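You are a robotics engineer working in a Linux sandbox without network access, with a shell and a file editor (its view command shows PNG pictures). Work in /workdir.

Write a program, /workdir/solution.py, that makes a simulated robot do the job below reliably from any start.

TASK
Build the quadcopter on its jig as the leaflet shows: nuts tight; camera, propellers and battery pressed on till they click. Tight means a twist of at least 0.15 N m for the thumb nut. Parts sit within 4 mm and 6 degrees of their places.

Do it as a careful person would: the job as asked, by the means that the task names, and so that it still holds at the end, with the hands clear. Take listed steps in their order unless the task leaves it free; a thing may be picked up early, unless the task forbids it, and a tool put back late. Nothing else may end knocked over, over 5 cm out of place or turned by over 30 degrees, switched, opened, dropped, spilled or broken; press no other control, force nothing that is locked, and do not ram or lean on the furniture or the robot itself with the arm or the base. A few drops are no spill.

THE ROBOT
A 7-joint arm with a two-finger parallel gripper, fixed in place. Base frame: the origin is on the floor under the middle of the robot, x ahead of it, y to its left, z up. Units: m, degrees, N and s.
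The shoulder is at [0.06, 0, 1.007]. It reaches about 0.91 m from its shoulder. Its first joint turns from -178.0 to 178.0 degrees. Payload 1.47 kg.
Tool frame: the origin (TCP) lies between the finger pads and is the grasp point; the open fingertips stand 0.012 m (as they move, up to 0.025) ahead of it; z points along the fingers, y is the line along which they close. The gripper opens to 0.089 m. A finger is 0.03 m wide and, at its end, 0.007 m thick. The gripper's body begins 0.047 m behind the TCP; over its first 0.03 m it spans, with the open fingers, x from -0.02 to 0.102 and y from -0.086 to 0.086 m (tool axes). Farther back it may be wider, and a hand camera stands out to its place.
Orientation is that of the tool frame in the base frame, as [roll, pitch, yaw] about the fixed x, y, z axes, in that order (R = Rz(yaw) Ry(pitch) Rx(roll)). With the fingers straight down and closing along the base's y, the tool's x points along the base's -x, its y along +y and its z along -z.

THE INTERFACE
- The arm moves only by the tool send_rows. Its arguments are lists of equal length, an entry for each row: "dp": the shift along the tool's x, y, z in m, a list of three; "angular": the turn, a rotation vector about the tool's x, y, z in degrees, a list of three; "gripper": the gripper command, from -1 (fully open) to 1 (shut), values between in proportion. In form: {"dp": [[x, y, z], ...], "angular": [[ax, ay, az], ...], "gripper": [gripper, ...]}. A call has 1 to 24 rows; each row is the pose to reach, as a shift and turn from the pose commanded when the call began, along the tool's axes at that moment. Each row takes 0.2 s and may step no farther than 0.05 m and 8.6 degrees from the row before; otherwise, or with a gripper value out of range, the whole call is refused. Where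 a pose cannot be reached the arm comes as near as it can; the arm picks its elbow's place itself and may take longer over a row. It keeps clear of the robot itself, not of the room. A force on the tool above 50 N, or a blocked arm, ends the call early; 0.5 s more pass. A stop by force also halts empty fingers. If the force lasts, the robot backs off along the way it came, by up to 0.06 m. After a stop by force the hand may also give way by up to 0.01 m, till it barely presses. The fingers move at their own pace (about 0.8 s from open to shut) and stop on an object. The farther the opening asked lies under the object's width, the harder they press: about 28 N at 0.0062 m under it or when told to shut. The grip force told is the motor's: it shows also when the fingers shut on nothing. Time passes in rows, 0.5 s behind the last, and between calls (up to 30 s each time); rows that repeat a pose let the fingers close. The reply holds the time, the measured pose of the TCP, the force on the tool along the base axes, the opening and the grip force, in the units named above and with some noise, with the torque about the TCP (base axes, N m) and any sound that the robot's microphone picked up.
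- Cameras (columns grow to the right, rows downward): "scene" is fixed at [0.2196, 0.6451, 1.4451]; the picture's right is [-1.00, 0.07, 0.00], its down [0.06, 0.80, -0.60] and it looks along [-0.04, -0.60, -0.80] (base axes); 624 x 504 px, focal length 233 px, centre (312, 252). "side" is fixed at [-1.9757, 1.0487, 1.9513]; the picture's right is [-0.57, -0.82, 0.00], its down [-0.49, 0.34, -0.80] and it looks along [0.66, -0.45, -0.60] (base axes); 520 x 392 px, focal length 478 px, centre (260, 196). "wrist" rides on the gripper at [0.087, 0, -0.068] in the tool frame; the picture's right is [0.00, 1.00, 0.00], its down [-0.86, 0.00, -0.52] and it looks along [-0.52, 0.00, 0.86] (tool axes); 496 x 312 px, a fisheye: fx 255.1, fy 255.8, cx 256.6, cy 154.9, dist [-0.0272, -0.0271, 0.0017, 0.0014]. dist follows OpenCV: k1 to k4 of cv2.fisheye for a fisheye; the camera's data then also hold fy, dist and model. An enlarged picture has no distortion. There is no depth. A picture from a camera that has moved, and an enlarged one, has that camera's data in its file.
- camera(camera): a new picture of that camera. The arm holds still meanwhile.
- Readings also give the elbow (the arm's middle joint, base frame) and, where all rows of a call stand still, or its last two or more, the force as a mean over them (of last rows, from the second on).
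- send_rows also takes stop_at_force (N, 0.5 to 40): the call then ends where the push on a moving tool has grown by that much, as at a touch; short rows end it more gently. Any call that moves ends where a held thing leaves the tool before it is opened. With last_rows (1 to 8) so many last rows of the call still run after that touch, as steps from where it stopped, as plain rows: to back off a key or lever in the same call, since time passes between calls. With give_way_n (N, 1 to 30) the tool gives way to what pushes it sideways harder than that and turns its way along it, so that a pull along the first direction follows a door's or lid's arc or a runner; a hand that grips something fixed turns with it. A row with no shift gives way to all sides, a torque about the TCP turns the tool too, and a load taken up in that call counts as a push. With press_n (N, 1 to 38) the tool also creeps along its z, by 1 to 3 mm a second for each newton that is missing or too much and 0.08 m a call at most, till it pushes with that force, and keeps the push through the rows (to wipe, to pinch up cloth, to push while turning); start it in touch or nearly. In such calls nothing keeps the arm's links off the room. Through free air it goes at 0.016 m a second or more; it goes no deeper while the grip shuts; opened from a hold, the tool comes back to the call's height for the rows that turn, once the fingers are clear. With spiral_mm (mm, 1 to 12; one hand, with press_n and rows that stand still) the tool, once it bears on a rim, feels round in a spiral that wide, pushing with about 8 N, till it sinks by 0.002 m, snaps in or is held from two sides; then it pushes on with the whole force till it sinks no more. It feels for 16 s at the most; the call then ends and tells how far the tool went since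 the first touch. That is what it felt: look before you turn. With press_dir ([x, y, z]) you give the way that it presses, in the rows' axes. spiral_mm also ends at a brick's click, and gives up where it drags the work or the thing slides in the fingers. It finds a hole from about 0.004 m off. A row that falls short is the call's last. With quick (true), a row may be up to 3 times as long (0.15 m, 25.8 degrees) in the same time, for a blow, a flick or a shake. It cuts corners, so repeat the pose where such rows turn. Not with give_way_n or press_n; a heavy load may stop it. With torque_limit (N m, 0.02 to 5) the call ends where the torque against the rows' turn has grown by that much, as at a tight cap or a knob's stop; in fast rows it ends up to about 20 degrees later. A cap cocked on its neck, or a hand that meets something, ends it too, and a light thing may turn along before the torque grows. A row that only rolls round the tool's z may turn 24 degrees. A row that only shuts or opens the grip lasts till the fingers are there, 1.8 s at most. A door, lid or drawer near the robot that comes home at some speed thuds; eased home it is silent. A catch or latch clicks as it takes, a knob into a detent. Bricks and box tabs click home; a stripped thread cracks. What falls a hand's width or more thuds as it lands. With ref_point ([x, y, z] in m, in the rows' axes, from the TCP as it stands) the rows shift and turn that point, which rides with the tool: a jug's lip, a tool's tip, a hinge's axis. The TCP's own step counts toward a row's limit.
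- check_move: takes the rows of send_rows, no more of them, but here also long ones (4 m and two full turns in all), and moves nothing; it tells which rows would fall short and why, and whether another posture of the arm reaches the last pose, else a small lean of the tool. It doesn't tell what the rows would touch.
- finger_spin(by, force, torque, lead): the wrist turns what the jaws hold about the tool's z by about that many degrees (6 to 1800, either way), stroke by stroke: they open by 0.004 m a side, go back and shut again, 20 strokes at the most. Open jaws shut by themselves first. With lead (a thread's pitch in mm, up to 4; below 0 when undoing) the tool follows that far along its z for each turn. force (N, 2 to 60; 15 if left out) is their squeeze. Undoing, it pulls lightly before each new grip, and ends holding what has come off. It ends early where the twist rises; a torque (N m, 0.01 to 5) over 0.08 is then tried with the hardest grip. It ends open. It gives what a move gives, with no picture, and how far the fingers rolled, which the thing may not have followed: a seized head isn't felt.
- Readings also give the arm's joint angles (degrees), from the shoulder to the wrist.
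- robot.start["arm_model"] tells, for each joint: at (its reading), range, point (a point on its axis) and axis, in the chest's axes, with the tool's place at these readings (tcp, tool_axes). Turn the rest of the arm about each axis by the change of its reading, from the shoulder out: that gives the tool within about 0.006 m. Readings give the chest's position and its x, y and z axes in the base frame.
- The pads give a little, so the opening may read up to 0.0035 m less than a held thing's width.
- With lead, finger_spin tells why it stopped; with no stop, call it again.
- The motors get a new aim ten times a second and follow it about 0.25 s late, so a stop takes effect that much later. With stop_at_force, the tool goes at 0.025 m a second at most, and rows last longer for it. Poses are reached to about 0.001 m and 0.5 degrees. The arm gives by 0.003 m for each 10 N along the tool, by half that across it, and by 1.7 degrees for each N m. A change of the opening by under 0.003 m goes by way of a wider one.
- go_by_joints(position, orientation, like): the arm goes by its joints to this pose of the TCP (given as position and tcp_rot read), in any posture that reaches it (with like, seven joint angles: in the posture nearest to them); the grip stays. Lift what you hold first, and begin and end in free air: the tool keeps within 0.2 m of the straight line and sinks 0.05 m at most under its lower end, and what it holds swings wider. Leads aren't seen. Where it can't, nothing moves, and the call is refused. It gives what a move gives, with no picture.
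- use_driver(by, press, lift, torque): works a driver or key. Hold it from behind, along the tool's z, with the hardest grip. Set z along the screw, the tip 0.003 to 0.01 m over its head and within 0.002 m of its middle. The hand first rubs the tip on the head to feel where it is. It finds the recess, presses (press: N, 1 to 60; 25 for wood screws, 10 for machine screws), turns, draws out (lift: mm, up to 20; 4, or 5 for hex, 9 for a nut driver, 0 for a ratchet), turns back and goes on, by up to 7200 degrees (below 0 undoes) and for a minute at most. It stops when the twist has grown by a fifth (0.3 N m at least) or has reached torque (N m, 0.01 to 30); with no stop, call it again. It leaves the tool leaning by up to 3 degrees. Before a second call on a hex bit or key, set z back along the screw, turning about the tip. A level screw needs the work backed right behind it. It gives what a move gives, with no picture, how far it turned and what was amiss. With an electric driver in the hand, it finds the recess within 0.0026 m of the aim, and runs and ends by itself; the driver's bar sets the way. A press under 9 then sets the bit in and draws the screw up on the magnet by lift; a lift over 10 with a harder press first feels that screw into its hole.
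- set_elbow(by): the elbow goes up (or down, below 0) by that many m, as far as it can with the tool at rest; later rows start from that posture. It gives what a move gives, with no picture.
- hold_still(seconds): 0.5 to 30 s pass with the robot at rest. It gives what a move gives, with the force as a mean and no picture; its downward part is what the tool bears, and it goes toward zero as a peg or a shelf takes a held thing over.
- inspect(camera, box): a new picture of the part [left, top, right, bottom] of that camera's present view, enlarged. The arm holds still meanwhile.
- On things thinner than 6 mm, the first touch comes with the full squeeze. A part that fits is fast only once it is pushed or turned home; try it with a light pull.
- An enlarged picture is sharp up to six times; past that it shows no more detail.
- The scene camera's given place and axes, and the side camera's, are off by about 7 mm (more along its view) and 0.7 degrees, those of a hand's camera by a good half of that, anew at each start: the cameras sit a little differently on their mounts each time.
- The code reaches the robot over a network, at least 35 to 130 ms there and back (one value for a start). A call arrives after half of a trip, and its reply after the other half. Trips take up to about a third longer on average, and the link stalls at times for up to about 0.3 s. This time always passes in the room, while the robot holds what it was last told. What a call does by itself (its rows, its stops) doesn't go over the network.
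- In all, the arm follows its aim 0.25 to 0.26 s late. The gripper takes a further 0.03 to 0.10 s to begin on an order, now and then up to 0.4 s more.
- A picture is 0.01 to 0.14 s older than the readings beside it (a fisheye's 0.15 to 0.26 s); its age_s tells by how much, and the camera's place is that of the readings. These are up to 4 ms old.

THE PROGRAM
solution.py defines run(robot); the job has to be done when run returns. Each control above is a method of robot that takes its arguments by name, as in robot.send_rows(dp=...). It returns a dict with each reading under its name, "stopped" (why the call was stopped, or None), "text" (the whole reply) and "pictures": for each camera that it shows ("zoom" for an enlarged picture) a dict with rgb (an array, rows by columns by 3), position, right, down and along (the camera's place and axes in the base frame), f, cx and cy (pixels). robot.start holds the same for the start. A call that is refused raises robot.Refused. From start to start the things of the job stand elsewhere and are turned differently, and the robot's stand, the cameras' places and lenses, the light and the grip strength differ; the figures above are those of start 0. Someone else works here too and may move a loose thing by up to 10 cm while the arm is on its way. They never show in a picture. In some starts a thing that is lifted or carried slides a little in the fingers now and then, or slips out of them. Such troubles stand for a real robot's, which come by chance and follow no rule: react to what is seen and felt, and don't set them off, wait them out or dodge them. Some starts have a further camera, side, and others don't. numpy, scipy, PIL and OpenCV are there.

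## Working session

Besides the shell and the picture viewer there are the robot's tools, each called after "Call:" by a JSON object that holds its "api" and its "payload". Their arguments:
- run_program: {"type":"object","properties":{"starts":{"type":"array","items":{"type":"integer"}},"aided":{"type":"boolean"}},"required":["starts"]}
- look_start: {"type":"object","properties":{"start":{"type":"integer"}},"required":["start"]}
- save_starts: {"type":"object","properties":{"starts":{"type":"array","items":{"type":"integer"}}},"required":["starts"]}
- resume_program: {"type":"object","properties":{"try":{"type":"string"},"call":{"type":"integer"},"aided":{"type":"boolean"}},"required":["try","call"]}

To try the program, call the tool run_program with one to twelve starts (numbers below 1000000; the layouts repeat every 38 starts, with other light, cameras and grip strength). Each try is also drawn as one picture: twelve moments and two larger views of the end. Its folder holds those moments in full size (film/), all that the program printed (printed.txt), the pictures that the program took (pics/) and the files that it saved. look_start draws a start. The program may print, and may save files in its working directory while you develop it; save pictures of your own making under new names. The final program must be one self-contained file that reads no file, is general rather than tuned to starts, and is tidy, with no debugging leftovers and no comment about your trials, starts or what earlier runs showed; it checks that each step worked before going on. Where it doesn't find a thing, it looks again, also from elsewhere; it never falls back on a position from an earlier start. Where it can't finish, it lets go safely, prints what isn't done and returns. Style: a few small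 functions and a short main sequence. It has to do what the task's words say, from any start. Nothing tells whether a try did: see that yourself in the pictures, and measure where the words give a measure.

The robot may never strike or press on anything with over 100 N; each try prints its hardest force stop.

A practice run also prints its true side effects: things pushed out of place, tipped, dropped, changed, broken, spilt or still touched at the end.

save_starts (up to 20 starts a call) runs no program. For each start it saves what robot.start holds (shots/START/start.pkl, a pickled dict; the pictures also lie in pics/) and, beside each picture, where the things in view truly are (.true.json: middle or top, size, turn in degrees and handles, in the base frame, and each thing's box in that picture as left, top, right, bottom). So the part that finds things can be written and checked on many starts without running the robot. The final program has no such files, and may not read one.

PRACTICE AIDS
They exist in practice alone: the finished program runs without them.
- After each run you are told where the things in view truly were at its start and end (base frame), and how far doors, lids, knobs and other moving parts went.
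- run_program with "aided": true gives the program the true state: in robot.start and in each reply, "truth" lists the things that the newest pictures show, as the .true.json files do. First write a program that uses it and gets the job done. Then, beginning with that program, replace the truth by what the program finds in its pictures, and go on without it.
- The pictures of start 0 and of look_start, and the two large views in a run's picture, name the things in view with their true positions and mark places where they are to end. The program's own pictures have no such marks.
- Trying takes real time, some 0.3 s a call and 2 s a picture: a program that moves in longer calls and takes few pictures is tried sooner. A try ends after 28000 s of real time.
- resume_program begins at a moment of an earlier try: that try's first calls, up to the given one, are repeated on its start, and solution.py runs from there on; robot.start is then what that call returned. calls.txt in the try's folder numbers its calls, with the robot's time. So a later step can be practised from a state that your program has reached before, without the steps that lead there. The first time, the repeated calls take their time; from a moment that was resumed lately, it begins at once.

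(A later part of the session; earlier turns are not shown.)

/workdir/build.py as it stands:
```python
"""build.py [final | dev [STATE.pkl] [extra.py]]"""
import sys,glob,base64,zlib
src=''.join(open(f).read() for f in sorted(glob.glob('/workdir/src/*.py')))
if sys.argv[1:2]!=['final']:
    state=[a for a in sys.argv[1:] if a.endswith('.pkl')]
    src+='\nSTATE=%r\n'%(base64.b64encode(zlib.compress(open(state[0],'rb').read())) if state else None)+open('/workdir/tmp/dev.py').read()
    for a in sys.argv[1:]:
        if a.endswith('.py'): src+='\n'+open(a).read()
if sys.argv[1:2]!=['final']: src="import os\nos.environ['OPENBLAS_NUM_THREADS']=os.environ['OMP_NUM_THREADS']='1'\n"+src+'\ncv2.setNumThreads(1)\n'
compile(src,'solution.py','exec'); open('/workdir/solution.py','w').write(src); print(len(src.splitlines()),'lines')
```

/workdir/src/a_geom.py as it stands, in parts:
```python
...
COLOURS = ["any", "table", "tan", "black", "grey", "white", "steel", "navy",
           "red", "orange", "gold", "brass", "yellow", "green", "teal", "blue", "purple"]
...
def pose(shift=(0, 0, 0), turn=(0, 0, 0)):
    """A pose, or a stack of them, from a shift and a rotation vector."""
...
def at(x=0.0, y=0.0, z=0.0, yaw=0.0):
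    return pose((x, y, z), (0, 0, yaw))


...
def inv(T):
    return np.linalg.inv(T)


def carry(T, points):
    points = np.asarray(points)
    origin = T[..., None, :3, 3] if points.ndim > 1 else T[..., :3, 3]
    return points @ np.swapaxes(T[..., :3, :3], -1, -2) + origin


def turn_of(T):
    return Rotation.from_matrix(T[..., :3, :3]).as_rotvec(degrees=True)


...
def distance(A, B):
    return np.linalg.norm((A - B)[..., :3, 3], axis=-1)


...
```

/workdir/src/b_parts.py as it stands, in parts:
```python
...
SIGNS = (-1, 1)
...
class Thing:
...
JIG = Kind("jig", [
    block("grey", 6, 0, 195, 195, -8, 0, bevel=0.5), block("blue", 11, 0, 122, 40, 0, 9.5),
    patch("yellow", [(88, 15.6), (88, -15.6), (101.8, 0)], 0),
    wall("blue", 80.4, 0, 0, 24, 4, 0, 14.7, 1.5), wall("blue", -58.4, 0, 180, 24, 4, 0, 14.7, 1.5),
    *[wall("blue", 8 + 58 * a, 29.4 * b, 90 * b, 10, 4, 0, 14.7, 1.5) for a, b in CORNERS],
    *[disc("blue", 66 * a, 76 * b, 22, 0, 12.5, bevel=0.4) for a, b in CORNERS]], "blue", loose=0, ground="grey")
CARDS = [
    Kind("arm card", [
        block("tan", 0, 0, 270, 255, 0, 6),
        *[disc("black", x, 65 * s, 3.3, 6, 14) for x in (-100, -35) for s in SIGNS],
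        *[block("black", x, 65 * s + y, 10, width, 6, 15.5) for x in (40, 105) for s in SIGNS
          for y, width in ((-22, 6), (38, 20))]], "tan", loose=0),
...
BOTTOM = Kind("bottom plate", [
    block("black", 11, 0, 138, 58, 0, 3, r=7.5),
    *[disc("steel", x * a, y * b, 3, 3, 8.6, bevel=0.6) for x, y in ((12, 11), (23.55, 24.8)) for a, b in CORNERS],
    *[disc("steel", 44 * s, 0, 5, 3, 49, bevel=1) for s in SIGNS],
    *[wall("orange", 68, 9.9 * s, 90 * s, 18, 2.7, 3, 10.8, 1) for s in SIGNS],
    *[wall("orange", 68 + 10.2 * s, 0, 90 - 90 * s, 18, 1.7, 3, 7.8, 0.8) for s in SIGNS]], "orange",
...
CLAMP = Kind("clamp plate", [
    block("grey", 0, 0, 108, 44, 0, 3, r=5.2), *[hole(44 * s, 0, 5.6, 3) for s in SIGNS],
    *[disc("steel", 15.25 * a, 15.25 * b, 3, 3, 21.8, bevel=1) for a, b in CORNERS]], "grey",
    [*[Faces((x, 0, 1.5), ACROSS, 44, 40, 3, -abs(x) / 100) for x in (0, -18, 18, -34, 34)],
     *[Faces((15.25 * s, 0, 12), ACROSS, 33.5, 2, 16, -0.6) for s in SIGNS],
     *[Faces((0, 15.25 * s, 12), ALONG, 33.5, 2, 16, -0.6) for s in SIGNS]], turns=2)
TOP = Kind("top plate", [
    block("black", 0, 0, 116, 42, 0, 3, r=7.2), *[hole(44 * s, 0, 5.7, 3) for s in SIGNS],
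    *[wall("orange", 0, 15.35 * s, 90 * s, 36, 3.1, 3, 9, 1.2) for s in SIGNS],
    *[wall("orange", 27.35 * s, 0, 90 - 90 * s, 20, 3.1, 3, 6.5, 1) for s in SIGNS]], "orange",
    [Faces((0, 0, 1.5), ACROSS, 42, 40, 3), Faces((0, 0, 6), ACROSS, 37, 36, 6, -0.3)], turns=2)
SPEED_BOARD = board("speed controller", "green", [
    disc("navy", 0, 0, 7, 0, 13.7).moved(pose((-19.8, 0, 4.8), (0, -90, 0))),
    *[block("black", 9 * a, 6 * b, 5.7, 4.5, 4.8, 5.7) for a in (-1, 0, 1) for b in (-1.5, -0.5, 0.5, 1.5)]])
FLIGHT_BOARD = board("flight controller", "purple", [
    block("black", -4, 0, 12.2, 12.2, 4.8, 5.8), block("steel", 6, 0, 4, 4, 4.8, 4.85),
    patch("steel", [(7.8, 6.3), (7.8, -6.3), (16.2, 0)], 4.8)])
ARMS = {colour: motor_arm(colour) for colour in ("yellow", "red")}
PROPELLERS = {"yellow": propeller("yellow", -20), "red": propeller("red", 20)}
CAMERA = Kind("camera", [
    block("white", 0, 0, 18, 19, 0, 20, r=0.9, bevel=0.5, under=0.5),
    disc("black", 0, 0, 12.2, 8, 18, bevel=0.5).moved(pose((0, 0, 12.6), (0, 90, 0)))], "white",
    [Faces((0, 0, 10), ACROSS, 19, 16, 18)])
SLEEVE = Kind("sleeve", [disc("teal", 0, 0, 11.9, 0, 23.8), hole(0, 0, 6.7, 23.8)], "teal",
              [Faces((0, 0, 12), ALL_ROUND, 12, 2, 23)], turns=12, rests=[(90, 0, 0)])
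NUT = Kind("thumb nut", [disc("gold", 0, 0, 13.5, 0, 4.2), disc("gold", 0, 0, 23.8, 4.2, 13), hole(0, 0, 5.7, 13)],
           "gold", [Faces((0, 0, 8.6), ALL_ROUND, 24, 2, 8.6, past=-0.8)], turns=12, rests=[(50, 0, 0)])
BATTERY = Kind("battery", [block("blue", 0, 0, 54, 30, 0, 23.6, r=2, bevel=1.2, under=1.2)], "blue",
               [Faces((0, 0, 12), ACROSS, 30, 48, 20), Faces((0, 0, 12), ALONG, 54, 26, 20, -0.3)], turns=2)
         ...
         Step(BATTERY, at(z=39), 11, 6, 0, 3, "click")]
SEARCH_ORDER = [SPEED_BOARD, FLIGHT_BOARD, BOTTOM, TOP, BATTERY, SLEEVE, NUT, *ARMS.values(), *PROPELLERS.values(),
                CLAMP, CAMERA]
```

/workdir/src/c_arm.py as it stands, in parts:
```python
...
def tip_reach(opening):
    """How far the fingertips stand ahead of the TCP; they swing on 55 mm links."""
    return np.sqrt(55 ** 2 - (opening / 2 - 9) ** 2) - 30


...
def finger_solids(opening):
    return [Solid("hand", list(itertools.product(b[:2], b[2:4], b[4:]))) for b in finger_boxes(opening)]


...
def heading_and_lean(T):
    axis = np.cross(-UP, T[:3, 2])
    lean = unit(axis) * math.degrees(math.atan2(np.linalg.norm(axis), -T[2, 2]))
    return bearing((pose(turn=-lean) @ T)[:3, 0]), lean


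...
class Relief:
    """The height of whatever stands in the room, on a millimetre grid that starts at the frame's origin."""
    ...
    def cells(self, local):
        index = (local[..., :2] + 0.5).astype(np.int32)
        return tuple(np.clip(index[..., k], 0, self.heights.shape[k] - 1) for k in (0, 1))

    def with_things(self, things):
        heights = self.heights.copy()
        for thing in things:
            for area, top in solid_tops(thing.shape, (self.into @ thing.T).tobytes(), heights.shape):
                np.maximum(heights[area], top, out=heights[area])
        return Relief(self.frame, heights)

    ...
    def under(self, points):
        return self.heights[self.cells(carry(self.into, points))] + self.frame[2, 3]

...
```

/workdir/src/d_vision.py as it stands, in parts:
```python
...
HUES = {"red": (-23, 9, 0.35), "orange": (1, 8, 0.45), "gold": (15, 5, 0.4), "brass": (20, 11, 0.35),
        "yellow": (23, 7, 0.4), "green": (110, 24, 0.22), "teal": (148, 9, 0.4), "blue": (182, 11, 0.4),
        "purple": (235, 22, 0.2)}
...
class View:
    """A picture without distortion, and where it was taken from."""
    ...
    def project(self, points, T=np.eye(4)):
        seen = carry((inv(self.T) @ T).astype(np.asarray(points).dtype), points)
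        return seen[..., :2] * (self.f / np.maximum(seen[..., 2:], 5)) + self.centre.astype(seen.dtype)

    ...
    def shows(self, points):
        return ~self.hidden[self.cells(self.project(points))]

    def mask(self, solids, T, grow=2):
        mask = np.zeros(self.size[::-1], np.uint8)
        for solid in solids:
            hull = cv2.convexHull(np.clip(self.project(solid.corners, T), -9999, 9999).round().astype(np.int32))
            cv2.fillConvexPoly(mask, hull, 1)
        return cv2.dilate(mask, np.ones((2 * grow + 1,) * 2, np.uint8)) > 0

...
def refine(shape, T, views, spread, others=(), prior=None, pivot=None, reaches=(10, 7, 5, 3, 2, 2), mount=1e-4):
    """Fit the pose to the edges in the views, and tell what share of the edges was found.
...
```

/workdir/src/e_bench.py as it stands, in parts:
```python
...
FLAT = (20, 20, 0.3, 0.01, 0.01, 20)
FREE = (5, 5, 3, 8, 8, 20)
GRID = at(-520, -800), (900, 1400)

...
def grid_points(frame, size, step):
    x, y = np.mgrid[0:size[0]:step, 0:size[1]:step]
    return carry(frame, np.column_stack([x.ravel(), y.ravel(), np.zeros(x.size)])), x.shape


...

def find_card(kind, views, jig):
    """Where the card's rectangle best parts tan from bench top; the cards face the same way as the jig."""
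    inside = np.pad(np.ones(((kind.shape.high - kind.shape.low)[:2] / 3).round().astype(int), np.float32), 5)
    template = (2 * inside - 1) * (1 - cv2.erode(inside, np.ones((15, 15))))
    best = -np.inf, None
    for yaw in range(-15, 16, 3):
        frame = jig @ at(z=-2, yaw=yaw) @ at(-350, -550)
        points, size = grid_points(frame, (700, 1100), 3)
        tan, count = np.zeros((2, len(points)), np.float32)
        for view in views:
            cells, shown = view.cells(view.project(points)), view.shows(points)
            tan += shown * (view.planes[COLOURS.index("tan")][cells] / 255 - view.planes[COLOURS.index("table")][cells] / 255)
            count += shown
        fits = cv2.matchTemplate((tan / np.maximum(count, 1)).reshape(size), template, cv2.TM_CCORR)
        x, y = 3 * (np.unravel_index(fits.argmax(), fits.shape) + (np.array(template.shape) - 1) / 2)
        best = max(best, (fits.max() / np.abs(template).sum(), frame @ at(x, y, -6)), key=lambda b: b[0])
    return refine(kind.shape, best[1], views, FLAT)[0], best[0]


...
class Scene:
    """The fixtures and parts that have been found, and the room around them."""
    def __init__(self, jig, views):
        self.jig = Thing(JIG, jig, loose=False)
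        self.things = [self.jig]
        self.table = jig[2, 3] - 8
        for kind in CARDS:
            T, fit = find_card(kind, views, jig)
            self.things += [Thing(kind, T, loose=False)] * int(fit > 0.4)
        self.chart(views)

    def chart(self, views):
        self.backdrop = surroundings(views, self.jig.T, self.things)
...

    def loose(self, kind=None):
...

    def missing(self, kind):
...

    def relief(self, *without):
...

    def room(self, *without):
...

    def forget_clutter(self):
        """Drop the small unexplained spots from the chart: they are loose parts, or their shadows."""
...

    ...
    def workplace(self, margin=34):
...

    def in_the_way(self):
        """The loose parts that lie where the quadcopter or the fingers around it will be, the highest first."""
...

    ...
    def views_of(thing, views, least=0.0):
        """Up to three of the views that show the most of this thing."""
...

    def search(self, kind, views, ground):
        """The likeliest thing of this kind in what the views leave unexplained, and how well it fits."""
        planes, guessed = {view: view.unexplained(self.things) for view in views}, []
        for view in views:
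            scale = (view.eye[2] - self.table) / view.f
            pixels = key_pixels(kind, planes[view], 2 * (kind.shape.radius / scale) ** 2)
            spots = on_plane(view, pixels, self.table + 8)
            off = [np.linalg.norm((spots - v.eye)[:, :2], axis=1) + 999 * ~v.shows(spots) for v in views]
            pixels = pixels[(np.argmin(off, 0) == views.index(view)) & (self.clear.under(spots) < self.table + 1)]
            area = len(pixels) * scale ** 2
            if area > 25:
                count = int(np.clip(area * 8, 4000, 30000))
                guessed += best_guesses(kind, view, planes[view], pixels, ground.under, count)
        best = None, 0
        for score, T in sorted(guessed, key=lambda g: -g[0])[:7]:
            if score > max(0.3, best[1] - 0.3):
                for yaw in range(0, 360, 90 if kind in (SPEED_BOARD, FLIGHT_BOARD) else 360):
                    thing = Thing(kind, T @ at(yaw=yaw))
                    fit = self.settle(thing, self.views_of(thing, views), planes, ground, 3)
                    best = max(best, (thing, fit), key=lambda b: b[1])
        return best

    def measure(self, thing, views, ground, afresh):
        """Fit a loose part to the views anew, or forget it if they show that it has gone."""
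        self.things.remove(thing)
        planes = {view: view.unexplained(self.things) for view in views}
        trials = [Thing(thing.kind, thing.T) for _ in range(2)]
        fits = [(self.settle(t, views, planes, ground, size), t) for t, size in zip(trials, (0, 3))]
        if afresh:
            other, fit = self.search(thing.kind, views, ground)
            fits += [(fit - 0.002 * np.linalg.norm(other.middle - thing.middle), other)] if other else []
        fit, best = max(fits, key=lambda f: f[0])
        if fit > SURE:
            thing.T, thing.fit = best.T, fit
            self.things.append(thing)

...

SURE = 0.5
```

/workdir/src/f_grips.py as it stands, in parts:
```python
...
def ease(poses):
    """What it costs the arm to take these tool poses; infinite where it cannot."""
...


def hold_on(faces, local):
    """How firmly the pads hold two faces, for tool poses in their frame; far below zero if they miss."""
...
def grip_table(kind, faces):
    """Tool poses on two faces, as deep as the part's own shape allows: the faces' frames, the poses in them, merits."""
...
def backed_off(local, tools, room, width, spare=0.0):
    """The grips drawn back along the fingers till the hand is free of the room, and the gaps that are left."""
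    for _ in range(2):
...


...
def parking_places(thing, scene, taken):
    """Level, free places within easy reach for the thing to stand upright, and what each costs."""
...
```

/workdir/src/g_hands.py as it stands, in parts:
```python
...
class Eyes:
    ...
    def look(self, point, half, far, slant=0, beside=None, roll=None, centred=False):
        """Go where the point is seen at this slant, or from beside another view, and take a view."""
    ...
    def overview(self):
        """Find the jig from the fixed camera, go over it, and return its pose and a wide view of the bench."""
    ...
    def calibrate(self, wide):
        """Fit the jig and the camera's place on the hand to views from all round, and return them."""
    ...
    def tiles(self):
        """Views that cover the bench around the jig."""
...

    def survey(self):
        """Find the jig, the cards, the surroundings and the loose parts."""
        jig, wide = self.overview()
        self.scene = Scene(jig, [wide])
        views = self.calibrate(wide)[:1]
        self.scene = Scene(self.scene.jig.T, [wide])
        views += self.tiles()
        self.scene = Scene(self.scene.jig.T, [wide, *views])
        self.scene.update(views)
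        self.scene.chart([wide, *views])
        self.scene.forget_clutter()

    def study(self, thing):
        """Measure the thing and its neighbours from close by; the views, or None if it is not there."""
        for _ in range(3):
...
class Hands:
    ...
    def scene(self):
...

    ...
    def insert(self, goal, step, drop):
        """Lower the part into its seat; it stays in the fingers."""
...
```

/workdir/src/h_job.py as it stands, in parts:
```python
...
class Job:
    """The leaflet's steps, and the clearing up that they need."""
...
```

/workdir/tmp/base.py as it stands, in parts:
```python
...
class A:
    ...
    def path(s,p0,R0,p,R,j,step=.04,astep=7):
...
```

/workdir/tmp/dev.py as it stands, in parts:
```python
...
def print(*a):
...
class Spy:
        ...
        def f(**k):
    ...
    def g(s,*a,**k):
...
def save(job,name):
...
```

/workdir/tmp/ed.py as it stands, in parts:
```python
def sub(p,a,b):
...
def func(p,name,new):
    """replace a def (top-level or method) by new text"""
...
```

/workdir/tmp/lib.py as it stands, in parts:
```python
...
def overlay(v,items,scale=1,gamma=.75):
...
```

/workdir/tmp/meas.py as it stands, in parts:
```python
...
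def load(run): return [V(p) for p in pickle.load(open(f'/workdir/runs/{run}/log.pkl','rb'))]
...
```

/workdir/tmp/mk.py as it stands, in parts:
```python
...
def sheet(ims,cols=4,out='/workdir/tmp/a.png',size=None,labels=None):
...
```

View /workdir/tmp/a.png

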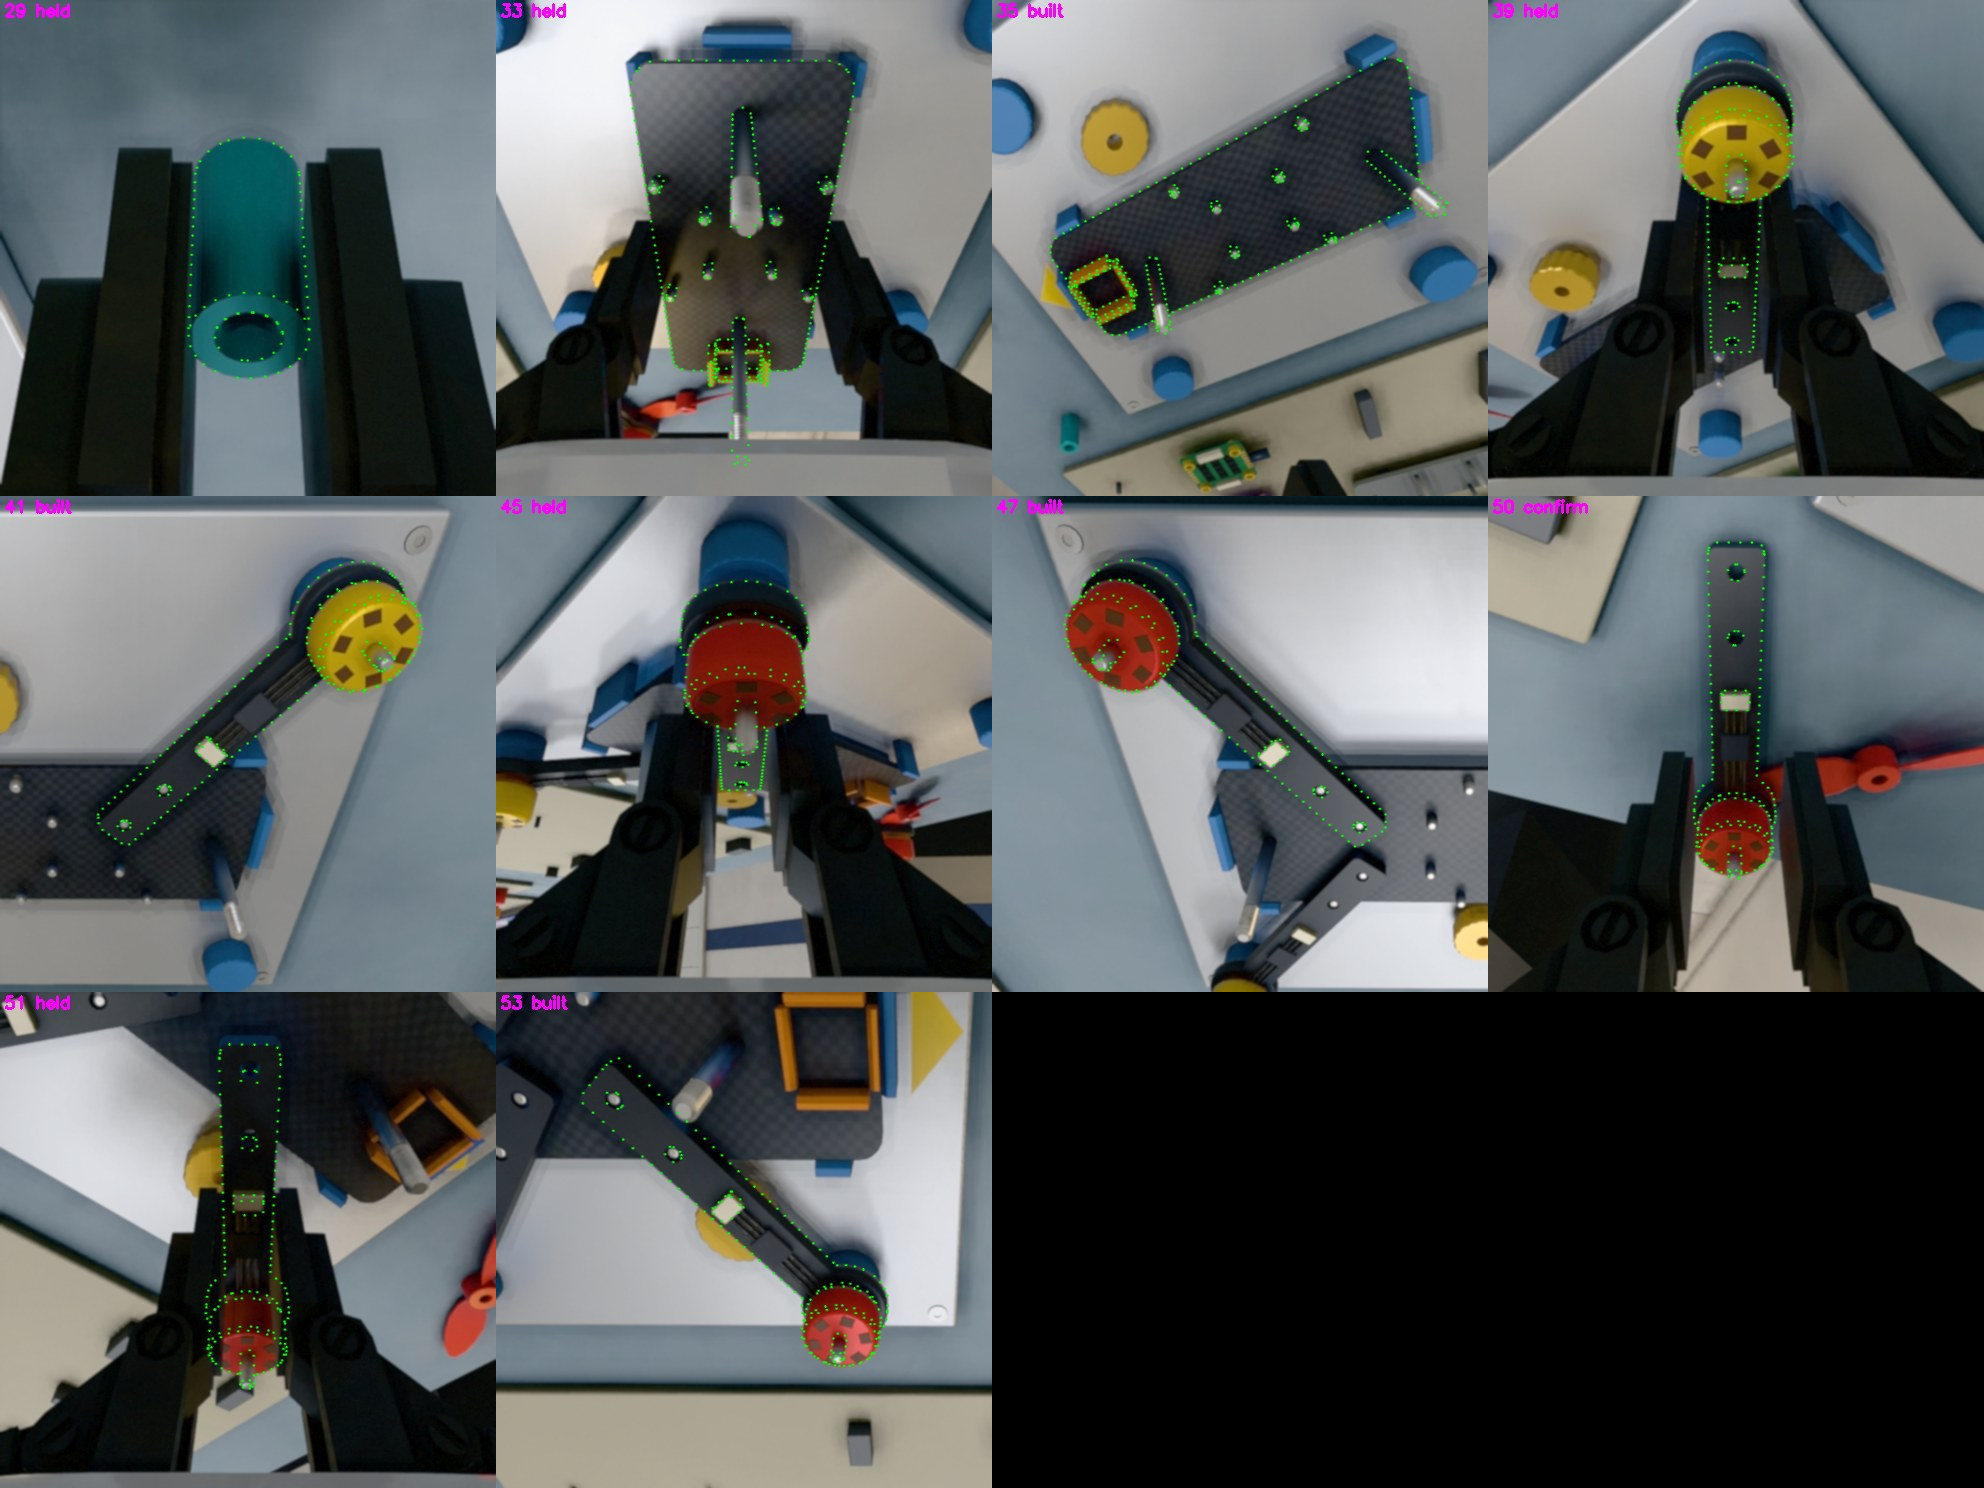

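```bash
cd /workdir/tmp; cat >> lib.py <<'E'
KINDS={k.name:k for k in [JIG,*CARDS,*SEARCH_ORDER]}
def rd(run): return run if '/' in run else '/workdir/runs/'+run
def pk(run,i): return pickle.load(open(f'{rd(run)}/p{i:03d}.pkl','rb'))
def view(run,i,holding=False):
    d=pk(run,i); p=dict(d['picture']); p['rgb']=cv2.imdecode(p['rgb'],1); v=View(p,d['T'].copy(),d['gains']); v.d=d; v.index=i
    v.in_front=[(finger_solids(d['opening']),d['tool'])]
    if not d['held']: v.hidden|=v.mask(*v.in_front[0])
    return v
def state(run,name='C',things=None):
    st=pickle.load(open(f'{rd(run)}/state{name}.pkl','rb')); sc=Scene.__new__(Scene); sc.things=[]
    for n,T,l,p in things or st['things']: t=Thing(KINDS[n],T,l); t.parked=p; sc.things.append(t)
    sc.jig=sc.things[0]; sc.table=sc.jig.T[2,3]-8; sc.backdrop=Relief(st['frame'],st['heights'].astype(np.float32)); sc.clear=Relief(st['frame'],st['clear'].astype(np.float32)); sc.bare=Relief(st['frame'],0*sc.clear.heights); sc.st=st
    return sc
def ps(T): return '%s %s'%(T[:3,3].round(2),turn_of(T).round(1))
def gs(g):
    if not g: return 'None'
    h,l=heading_and_lean(g.G); pl=(pose(turn=(0,0,-h))@pose(l))[:3,3]
    return 'w%.0f m%.2f drop%.1f pitch%.0f roll%.0f tip%s'%(g.width,g.merit,g.drop,pl[1],pl[0],carry(g.G,(0,0,tip_reach(g.width))).round(1))
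E
./lg 013_start4 | sed -n 1,26p; ./lg 013_start1 | sed -n 21,50p; ./lg 013_start3 | sed -n 58,70p
```

```text
  26   42.0 calibrated [ 0.9  -1.03  6.01] [-0.6  0.5  0.1] [ 459.93 -145.01  748.32] [  0.    0.  179.9]
  46   75.7    + found bottom plate fit0.91 at[-143.  116.   22.] t4 TRUE d[ 0.2 -0.1 -1.2] t4
  46   75.7    + found thumb nut fit1.00 at[ -5. -74.  12.] t14 
  46   75.7    + found camera fit0.94 at[-60. 425.   4.] t1 
  46   75.7    + found yellow propeller fit1.00 at[-232. -323.   -4.] t0 TRUE d[-0.3 -0.4 -0.3] t0
  46   75.7    + found speed controller fit0.85 at[ 58. 167.   8.] t1 TRUE d[-0.1 -0.5  0. ] t0
  46   75.7    + found thumb nut fit1.00 at[ 42. 376.   4.] t10 TRUE d[ 1.2 -0.2 -0.3] t0
  46   75.7    + found yellow propeller fit1.00 at[40. 72.  4.] t1 TRUE d[-0.  -0.3 -0.7] t0
  46   75.7    + found sleeve fit1.00 at[188. -47.   1.] t1 TRUE d[ 0.1 -0.7  2.9] t0
  46   75.7    + found top plate fit0.98 at[-61. 335.  14.] t1 TRUE d[ 0.1 -0.5 -2.9] t0
  46   75.7    + found clamp plate fit1.00 at[-138.  268.   12.] t9 TRUE d[ 0.3 -0.5 -0.8] t9
  46   75.7    + found red motor arm fit0.84 at[-105. -204.   14.] t7 TRUE d[-0.5  0.2 -2.4] t6
  46   75.7    + found flight controller fit0.91 at[ 65. 239.   8.] t1 TRUE d[ 0.2 -0.4 -0.6] t0
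  46   75.7    + found battery fit0.99 at[179. 398.  13.] t5 
  46   75.7    + found red propeller fit1.00 at[145.  15.  -3.] t0 TRUE d[ 0.5 -0.3 -1.3] t0
  46   75.7    + found sleeve fit0.95 at[-80. 183.  10.] t8 TRUE d[-2.1  0.2 -0.2] t0
  46   75.7 ==== CLEAR ['yellow propeller fit1.00 at[40. 72.  4.] t1 TRUE d[-0.  -0.3 -0.7] t0']
  50   97.7 find yellow propeller fit1.00 at[40. 72.  5.] t0 TRUE d[-0.1 -0.2 -1.2] t0 [23, 24]
  50   97.7 !! the fingers cannot get at the yellow propeller
  54  105.3 find yellow propeller fit1.00 at[40. 72.  5.] t1 TRUE d[-0.1 -0.4 -1.1] t0 [25, 26]
  54  105.3 !! the fingers cannot get at the yellow propeller
  58  113.4 find yellow propeller fit1.00 at[40. 72.  5.] t1 TRUE d[-0.2 -0.4 -1.1] t0 [27, 28]
  58  113.4 !! the fingers cannot get at the yellow propeller
  62  121.0 find yellow propeller fit1.00 at[40. 72.  5.] t1 TRUE d[-0.  -0.2 -0.9] t0 [29, 30]
  62  121.0 !! the fingers cannot get at the yellow propeller
  66  128.8 find yellow propeller fit1.00 at[40. 72.  5.] t1 TRUE d[-0.2 -0.4 -1.1] t0 [31, 32]
  53  108.5 find camera fit0.94 at[-35.  77.  11.] t0  [23, 24]
  53  108.5 pick camera w19 m1.06 drop0.0 pitch0 roll0 tip[ 0.   0.  11.7] to [153. 108.  -8.]
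  55  112.9 confirm True 25 [-0.14 -0.03  0.16] [-0.2  0.3 -0.2]
  58  117.8    left 0.4
  63  126.2 held 26 0.422519835667967 [-0.15  0.27 -0.21] [ 0.3 -0.6 -0.2]
  64  129.0    left 3.6
  71  140.5    + found red motor arm fit0.85 at[ -28. -131.   14.] t1 TRUE d[ 0.1 -0.7 -0.1] t1
  71  140.5    - lost yellow motor arm fit0.53 at[ -26. -140.    8.] t96 TRUE d[ 7.6 -5.4  6. ] t1
  79  154.4 find yellow motor arm fit0.85 at[ 113. -140.    4.] t98 TRUE d[ 0.1  0.1 -0.3] t98 [31, 32]
  79  154.4 !! the fingers cannot get at the yellow motor arm
  83  163.0    + found yellow motor arm fit0.53 at[ 43. -20.  28.] t16 
  83  163.0 find yellow motor arm fit0.88 at[ 113. -140.    4.] t97 TRUE d[0.  0.1 0. ] t98 [33, 34]
  83  163.0 !! the fingers cannot get at the yellow motor arm
  87  170.9    - lost yellow motor arm fit0.53 at[ 43. -20.  28.] t16 
  95  184.4 find yellow motor arm fit0.89 at[ 113. -140.    4.] t97 TRUE d[ 0.5  0.1 -0. ] t98 [39, 40]
  95  184.4 !! the fingers cannot get at the yellow motor arm
  99  193.3    + found yellow motor arm fit0.51 at[ 19. -47.  13.] t10 
  99  193.3 find yellow motor arm fit0.87 at[ 113. -140.    4.] t97 TRUE d[ 0.1  0.3 -0.2] t98 [41, 42]
  99  193.3 !! the fingers cannot get at the yellow motor arm
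 103  201.8 find yellow motor arm fit0.88 at[ 113. -140.    4.] t97 TRUE d[0.2 0.1 0.3] t98 [43, 44]
 103  201.8 !! the fingers cannot get at the yellow motor arm
 103  201.8 Traceback (most recent call last):
  File "solution.py", line 1549, in clear_jig
    self.park(thing, views)
    ~~~~~~~~~^^^^^^^^^^^^^^
  File "solution.py", line 1539, in park
    raise Trouble(f"the fingers cannot get at the {thing.kind.name}")
<run_path>.Trouble: the fingers cannot get at the yellow motor arm

During handling of the above exception, another exception occurred:
 164  292.9 pick red motor arm w14 m1.26 drop0.0 pitch0 roll0 tip[-33.   0.   0.] to [ 66. -76.  13.]
 166  297.8 confirm False 54 [0. 0. 0.] [-0. -0.  0.]
 166  297.8 !! the red motor arm has moved
 172  306.4    + found yellow motor arm fit0.54 at[147. 125.  11.] t11 
 176  314.3    - lost yellow motor arm fit0.54 at[147. 125.  11.] t11 
 176  314.3 find red motor arm fit0.96 at[165. -20.   7.] t0 TRUE d[-0.4  0.3  0.2] t0 [57, 58]
 176  314.3 pick red motor arm w14 m1.21 drop0.0 pitch0 roll0 tip[-33.    0.    0.6] to [ 66. -76.  13.]
 178  317.1 confirm True 59 [0.12 0.24 0.57] [ 0.2 -0.3  0.1]
 181  322.1    left -0.4
 185  327.4 held 60 0.7812308303507428 [-0.4  -0.3  -0.09] [ 0.3 -0.1  0.6]
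 190  332.8    left 1.2
 190  332.8 inserted [ 0.68  0.18 -0.39] [-0.   0.1 -0.1]
 197  342.8 BUILT red motor arm [ 0.7   0.14 -0.38] [-0.1  0.4 -0.2] TRUE d[-0.4 -0.2 -0.3] t0
```

```bash
cd /workdir/tmp; cat > v1.py <<'E'
from lib import *
def topview(sc,vs):
    P,size=grid_points(sc.backdrop.frame@at(60,150,8),(760,1150),1); best=np.full(len(P),9.); im=np.zeros((len(P),3),np.uint8)
    for v in vs:
        d=np.linalg.norm((P-v.eye)[:,:2],axis=1)/330+9*~v.shows(P)+(v.f<300)*3; k=d<best; best[k]=d[k]; im[k]=v.rgb[v.cells(v.project(P[k]))]
    im=(255*(im.reshape(*size,3)/255.)**.7).astype(np.uint8); h=sc.relief().under(P).reshape(size)-sc.table
    e=(cv2.morphologyEx(np.minimum(h,120).astype('f'),cv2.MORPH_GRADIENT,np.ones((2,2)))>2.5); im[e]=(255,0,255); im[h>100]//=2
    return im
def survey_views(run):
    import glob
    st=pickle.load(open(rd(run)+'/stateC.pkl','rb')); n=[int(f[-7:-4]) for f in sorted(glob.glob(rd(run)+'/p???.pkl'))]
    vs=[view(run,i) for i in n if pk(run,i)['call']<=st['call']]
    for v in vs: v.T=v.d['tool']@st['mount']; v.eye=v.T[:3,3]
    return vs[0],[vs[1]]+vs[11:]
if __name__=='__main__':
    ims=[]
    for run in sys.argv[1:]:
        sc=state(run); w,vs=survey_views(run); print([t.kind.name for t in sc.things[:3]],len(vs)); ims+=[topview(sc,[w]+vs),w.rgb]
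    sheet(ims,2)
E
python v1.py 013_start4
```

```text
['jig', 'arm card', 'plate card'] 11
```

View /workdir/tmp/a.png

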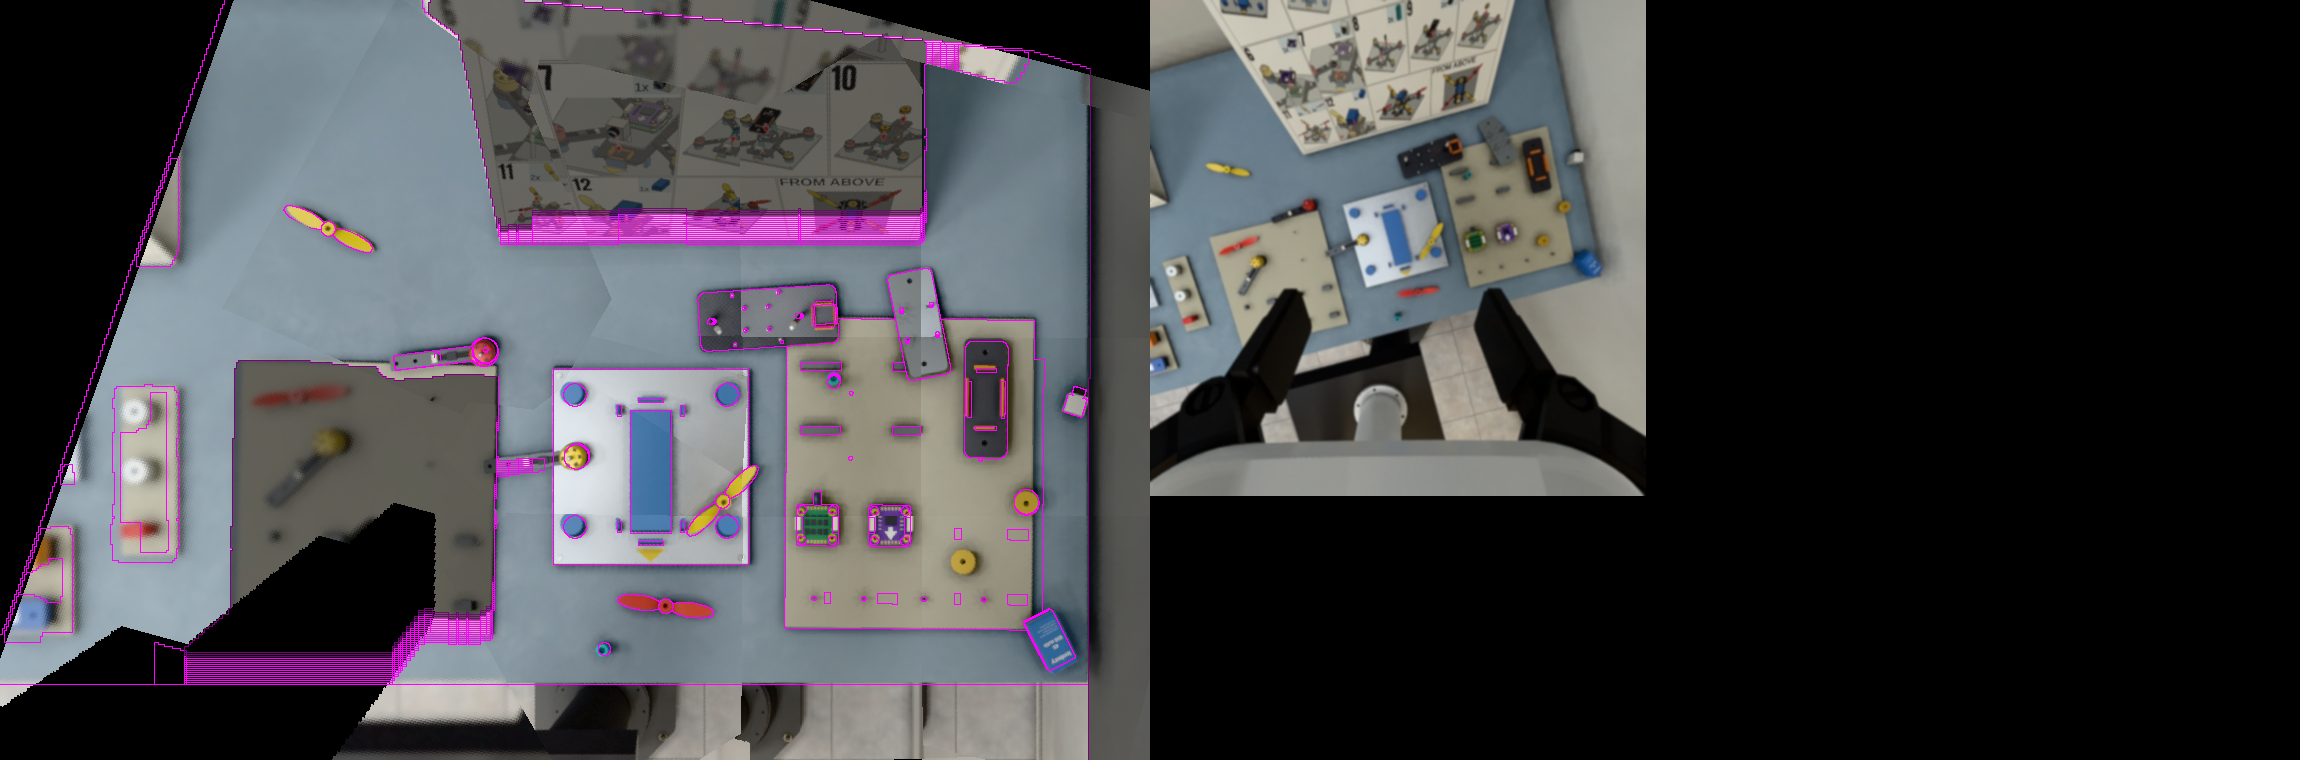

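```bash
cd /workdir/tmp; cat > v2.py <<'E'
from lib import *
run='013_start4'; sc=state(run,things=pk(run,26)['things'])
th=[t for t in sc.in_the_way()][0]; print(th.kind.name,ps(inv(sc.jig.T)@th.T))
goals,costs=parking_places(th,sc,sc.workplace()); print(len(goals)); room=sc.room(th)
faces=th.kind.faces[0]; frames,local,merit=grip_table(th.kind,faces); print(len(local))
merit=merit-ease(th.T@frames@local); k=np.isfinite(merit); print(k.sum())
l2,gap=backed_off(local[k],th.T@frames[k]@local[k],room,14); hold=hold_on(faces,l2); print((gap>-.5).sum(),(hold>0).sum(), np.sort(np.linalg.norm((l2-local[k])[:,:3,3],axis=1))[:10])
v=view(run,23); v2=view(run,24); sheet([overlay(v,[(t.shape,t.T) for t in (th,sc.jig)],2),overlay(v2,[(t.shape,t.T) for t in (th,sc.jig)],2)],2)
E
python v2.py
```

```text
yellow propeller [39.74 71.85  0.58] [ -0.4   0.2 -45.1]
24
822
473
407 0 [ 9.2   9.2   9.64  9.64 10.27 10.27 11.29 11.29 11.37 11.37]
```

View /workdir/tmp/a.png

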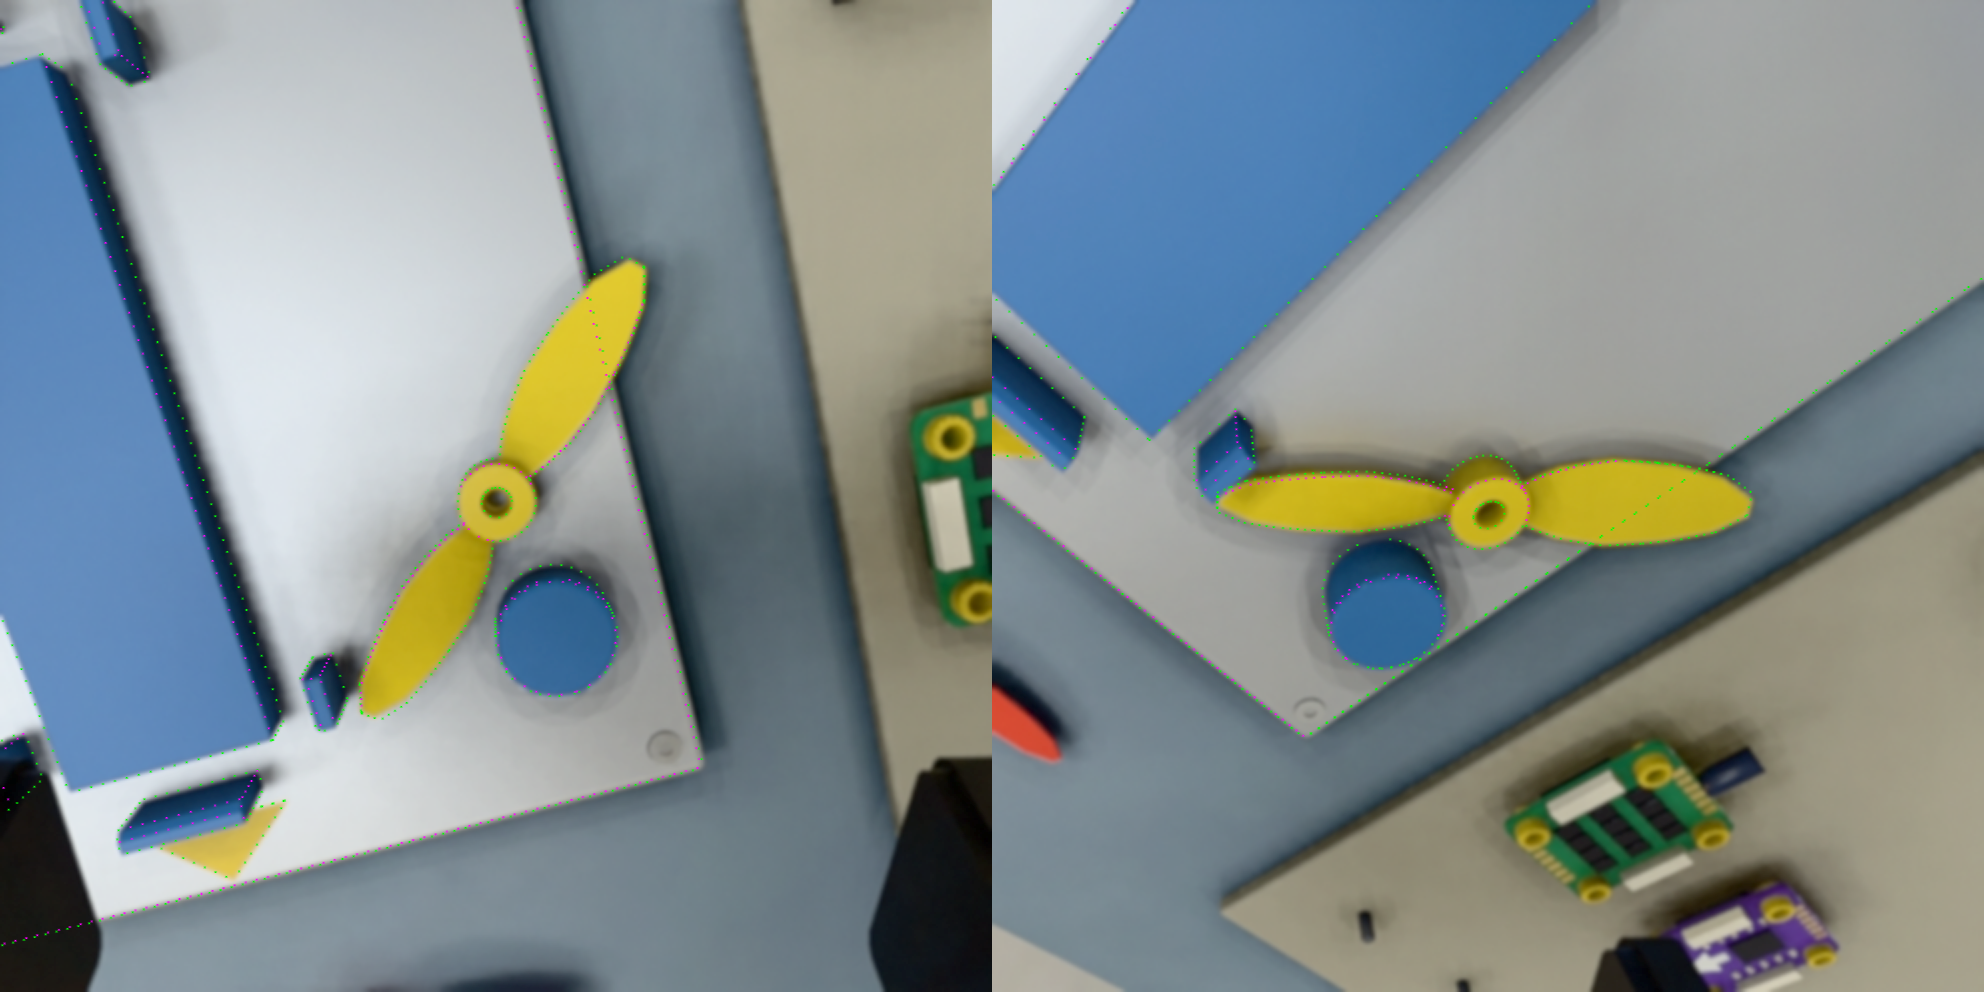

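```bash
cd /workdir; cat > tmp/e2.py <<'E'
import sys; sys.path.insert(0,'/workdir/tmp')
from ed import *
func('e_bench','find_card','''
def find_cards(views, jig):
    """The cards that lie on both sides of the jig: their rectangles best part tan from bench top."""
    best = {}
    for yaw in range(-15, 16, 3):
        frame = jig @ at(z=-2, yaw=yaw) @ at(-350, -550)
        points, size = grid_points(frame, (700, 1100), 3)
        tan, count = np.zeros((2, len(points)), np.float32)
        for view in views:
            cells, shown = view.cells(view.project(points)), view.shows(points)
            tan += shown * (view.planes[COLOURS.index("tan")][cells] / 255 - view.planes[COLOURS.index("table")][cells] / 255)
            count += shown
        for kind, side in itertools.product(CARDS, SIGNS):
            inside = np.pad(np.ones(((kind.shape.high - kind.shape.low)[:2] / 3).round().astype(int), np.float32), 5)
            template = (2 * inside - 1) * (1 - cv2.erode(inside, np.ones((15, 15))))
            fits = cv2.matchTemplate((tan / np.maximum(count, 1)).reshape(size), template, cv2.TM_CCORR)
            fits *= side * np.linspace(-1, 1, fits.shape[1]) > 0
            x, y = 3 * (np.unravel_index(fits.argmax(), fits.shape) + (np.array(template.shape) - 1) / 2)
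            found = fits.max() / np.abs(template).sum(), kind, frame @ at(x, y, -6)
            best[kind, side] = max(best.get((kind, side), found), found, key=lambda b: b[0])
    pair = max(([best[key] for key in zip(CARDS, sides)] for sides in (SIGNS, SIGNS[::-1])), key=lambda p: p[0][0] + p[1][0])
    return [Thing(kind, refine(kind.shape, T, views, FLAT)[0], loose=False) for fit, kind, T in pair if fit > 0.4]
''')
sub('e_bench','''        self.things = [self.jig]
        self.table = jig[2, 3] - 8
        for kind in CARDS:
            T, fit = find_card(kind, views, jig)
            self.things += [Thing(kind, T, loose=False)] * int(fit > 0.4)
''','''        self.things = [self.jig, *find_cards(views, jig)]
        self.table = jig[2, 3] - 8
''')
sub('e_bench','''

SURE = 0.5
''','\n')
sub('e_bench','GRID = at','CLEAR_FIT, FAIR_FIT, POOR_FIT = 0.77, 0.64, 0.52\nGRID = at')
sub('e_bench','def search(self, kind, views, ground):','def search(self, kind, views, ground, least_area=25):')
sub('e_bench','if area > 25:','if area > least_area:')
sub('e_bench','''        if fit > SURE:
            thing.T, thing.fit''','''        if fit > POOR_FIT:
            thing.T, thing.fit''')
func('e_bench','update','''
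    def discover(self, kind, views, ground, bar):
        """Note one more thing of this kind if the views show it; with none missing, one out of view was moved here."""
        unseen = [t for t in self.loose(kind) if not self.views_of(t, views, 0.75)]
        if not self.missing(kind) and not (unseen and kind.key in HUES and bar == CLEAR_FIT):
            return False
        thing, fit = self.search(kind, views, ground, 25 if self.missing(kind) else 70)
        if fit < bar:
            return False
        if not self.missing(kind):
            self.things.remove(min(unseen, key=lambda t: distance(t.T, thing.T)))
        thing.fit = fit
        self.things.append(thing)
        return True

    def update(self, views, afresh=None, bars=(CLEAR_FIT, FAIR_FIT)):
        """Measure the loose parts in these views, and look for further ones, the plain cases first."""
        ground = self.bare.with_things([t for t in self.things if not t.loose])
        for thing in sorted(self.loose(), key=lambda t: t is afresh) if views else ():
            seeing = self.views_of(thing, views, 0.5 if thing is afresh else 0.75)
            if seeing:
                self.measure(thing, seeing, ground, thing is afresh)
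        for bar, kind in itertools.product(bars, SEARCH_ORDER) if views else ():
            for _ in range(2):
                if not self.discover(kind, views, ground, bar):
                    break
''')
sub('b_parts','''SEARCH_ORDER = [SPEED_BOARD, FLIGHT_BOARD, BOTTOM, TOP, BATTERY, SLEEVE, NUT, *ARMS.values(), *PROPELLERS.values(),
                CLAMP, CAMERA]''','''SEARCH_ORDER = [SPEED_BOARD, FLIGHT_BOARD, BOTTOM, TOP, BATTERY, SLEEVE, *PROPELLERS.values(), *ARMS.values(), NUT,
                CLAMP, CAMERA]''')
func('g_hands','survey','''
    def survey(self):
        """Find the jig, the cards, the surroundings and the loose parts."""
        jig, wide = self.overview()
        self.scene = Scene(jig, [wide])
        views, jig = self.calibrate(wide)[:1], self.scene.jig.T
        wides = [wide, *filter(None, [self.look(carry(jig, (60, 230 * side, 0)), 480, 430, centred=True) for side in SIGNS])]
        self.scene = Scene(jig, wides)
        views += self.tiles()
        self.scene = Scene(jig, wides + views)
        self.scene.update(views)
        self.scene.chart(wides + views)
        self.scene.forget_clutter()
''')
E
python tmp/e2.py; cat > tmp/x3.py <<'E'
def _run(robot):
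    job=Job(robot); job.eyes.survey(); save(job,'stateC.pkl'); builtins.print('missing',[k.name for k in SEARCH_ORDER if job.scene.missing(k)])
E
python build.py tmp/x3.py
```

```text
1706 lines
```

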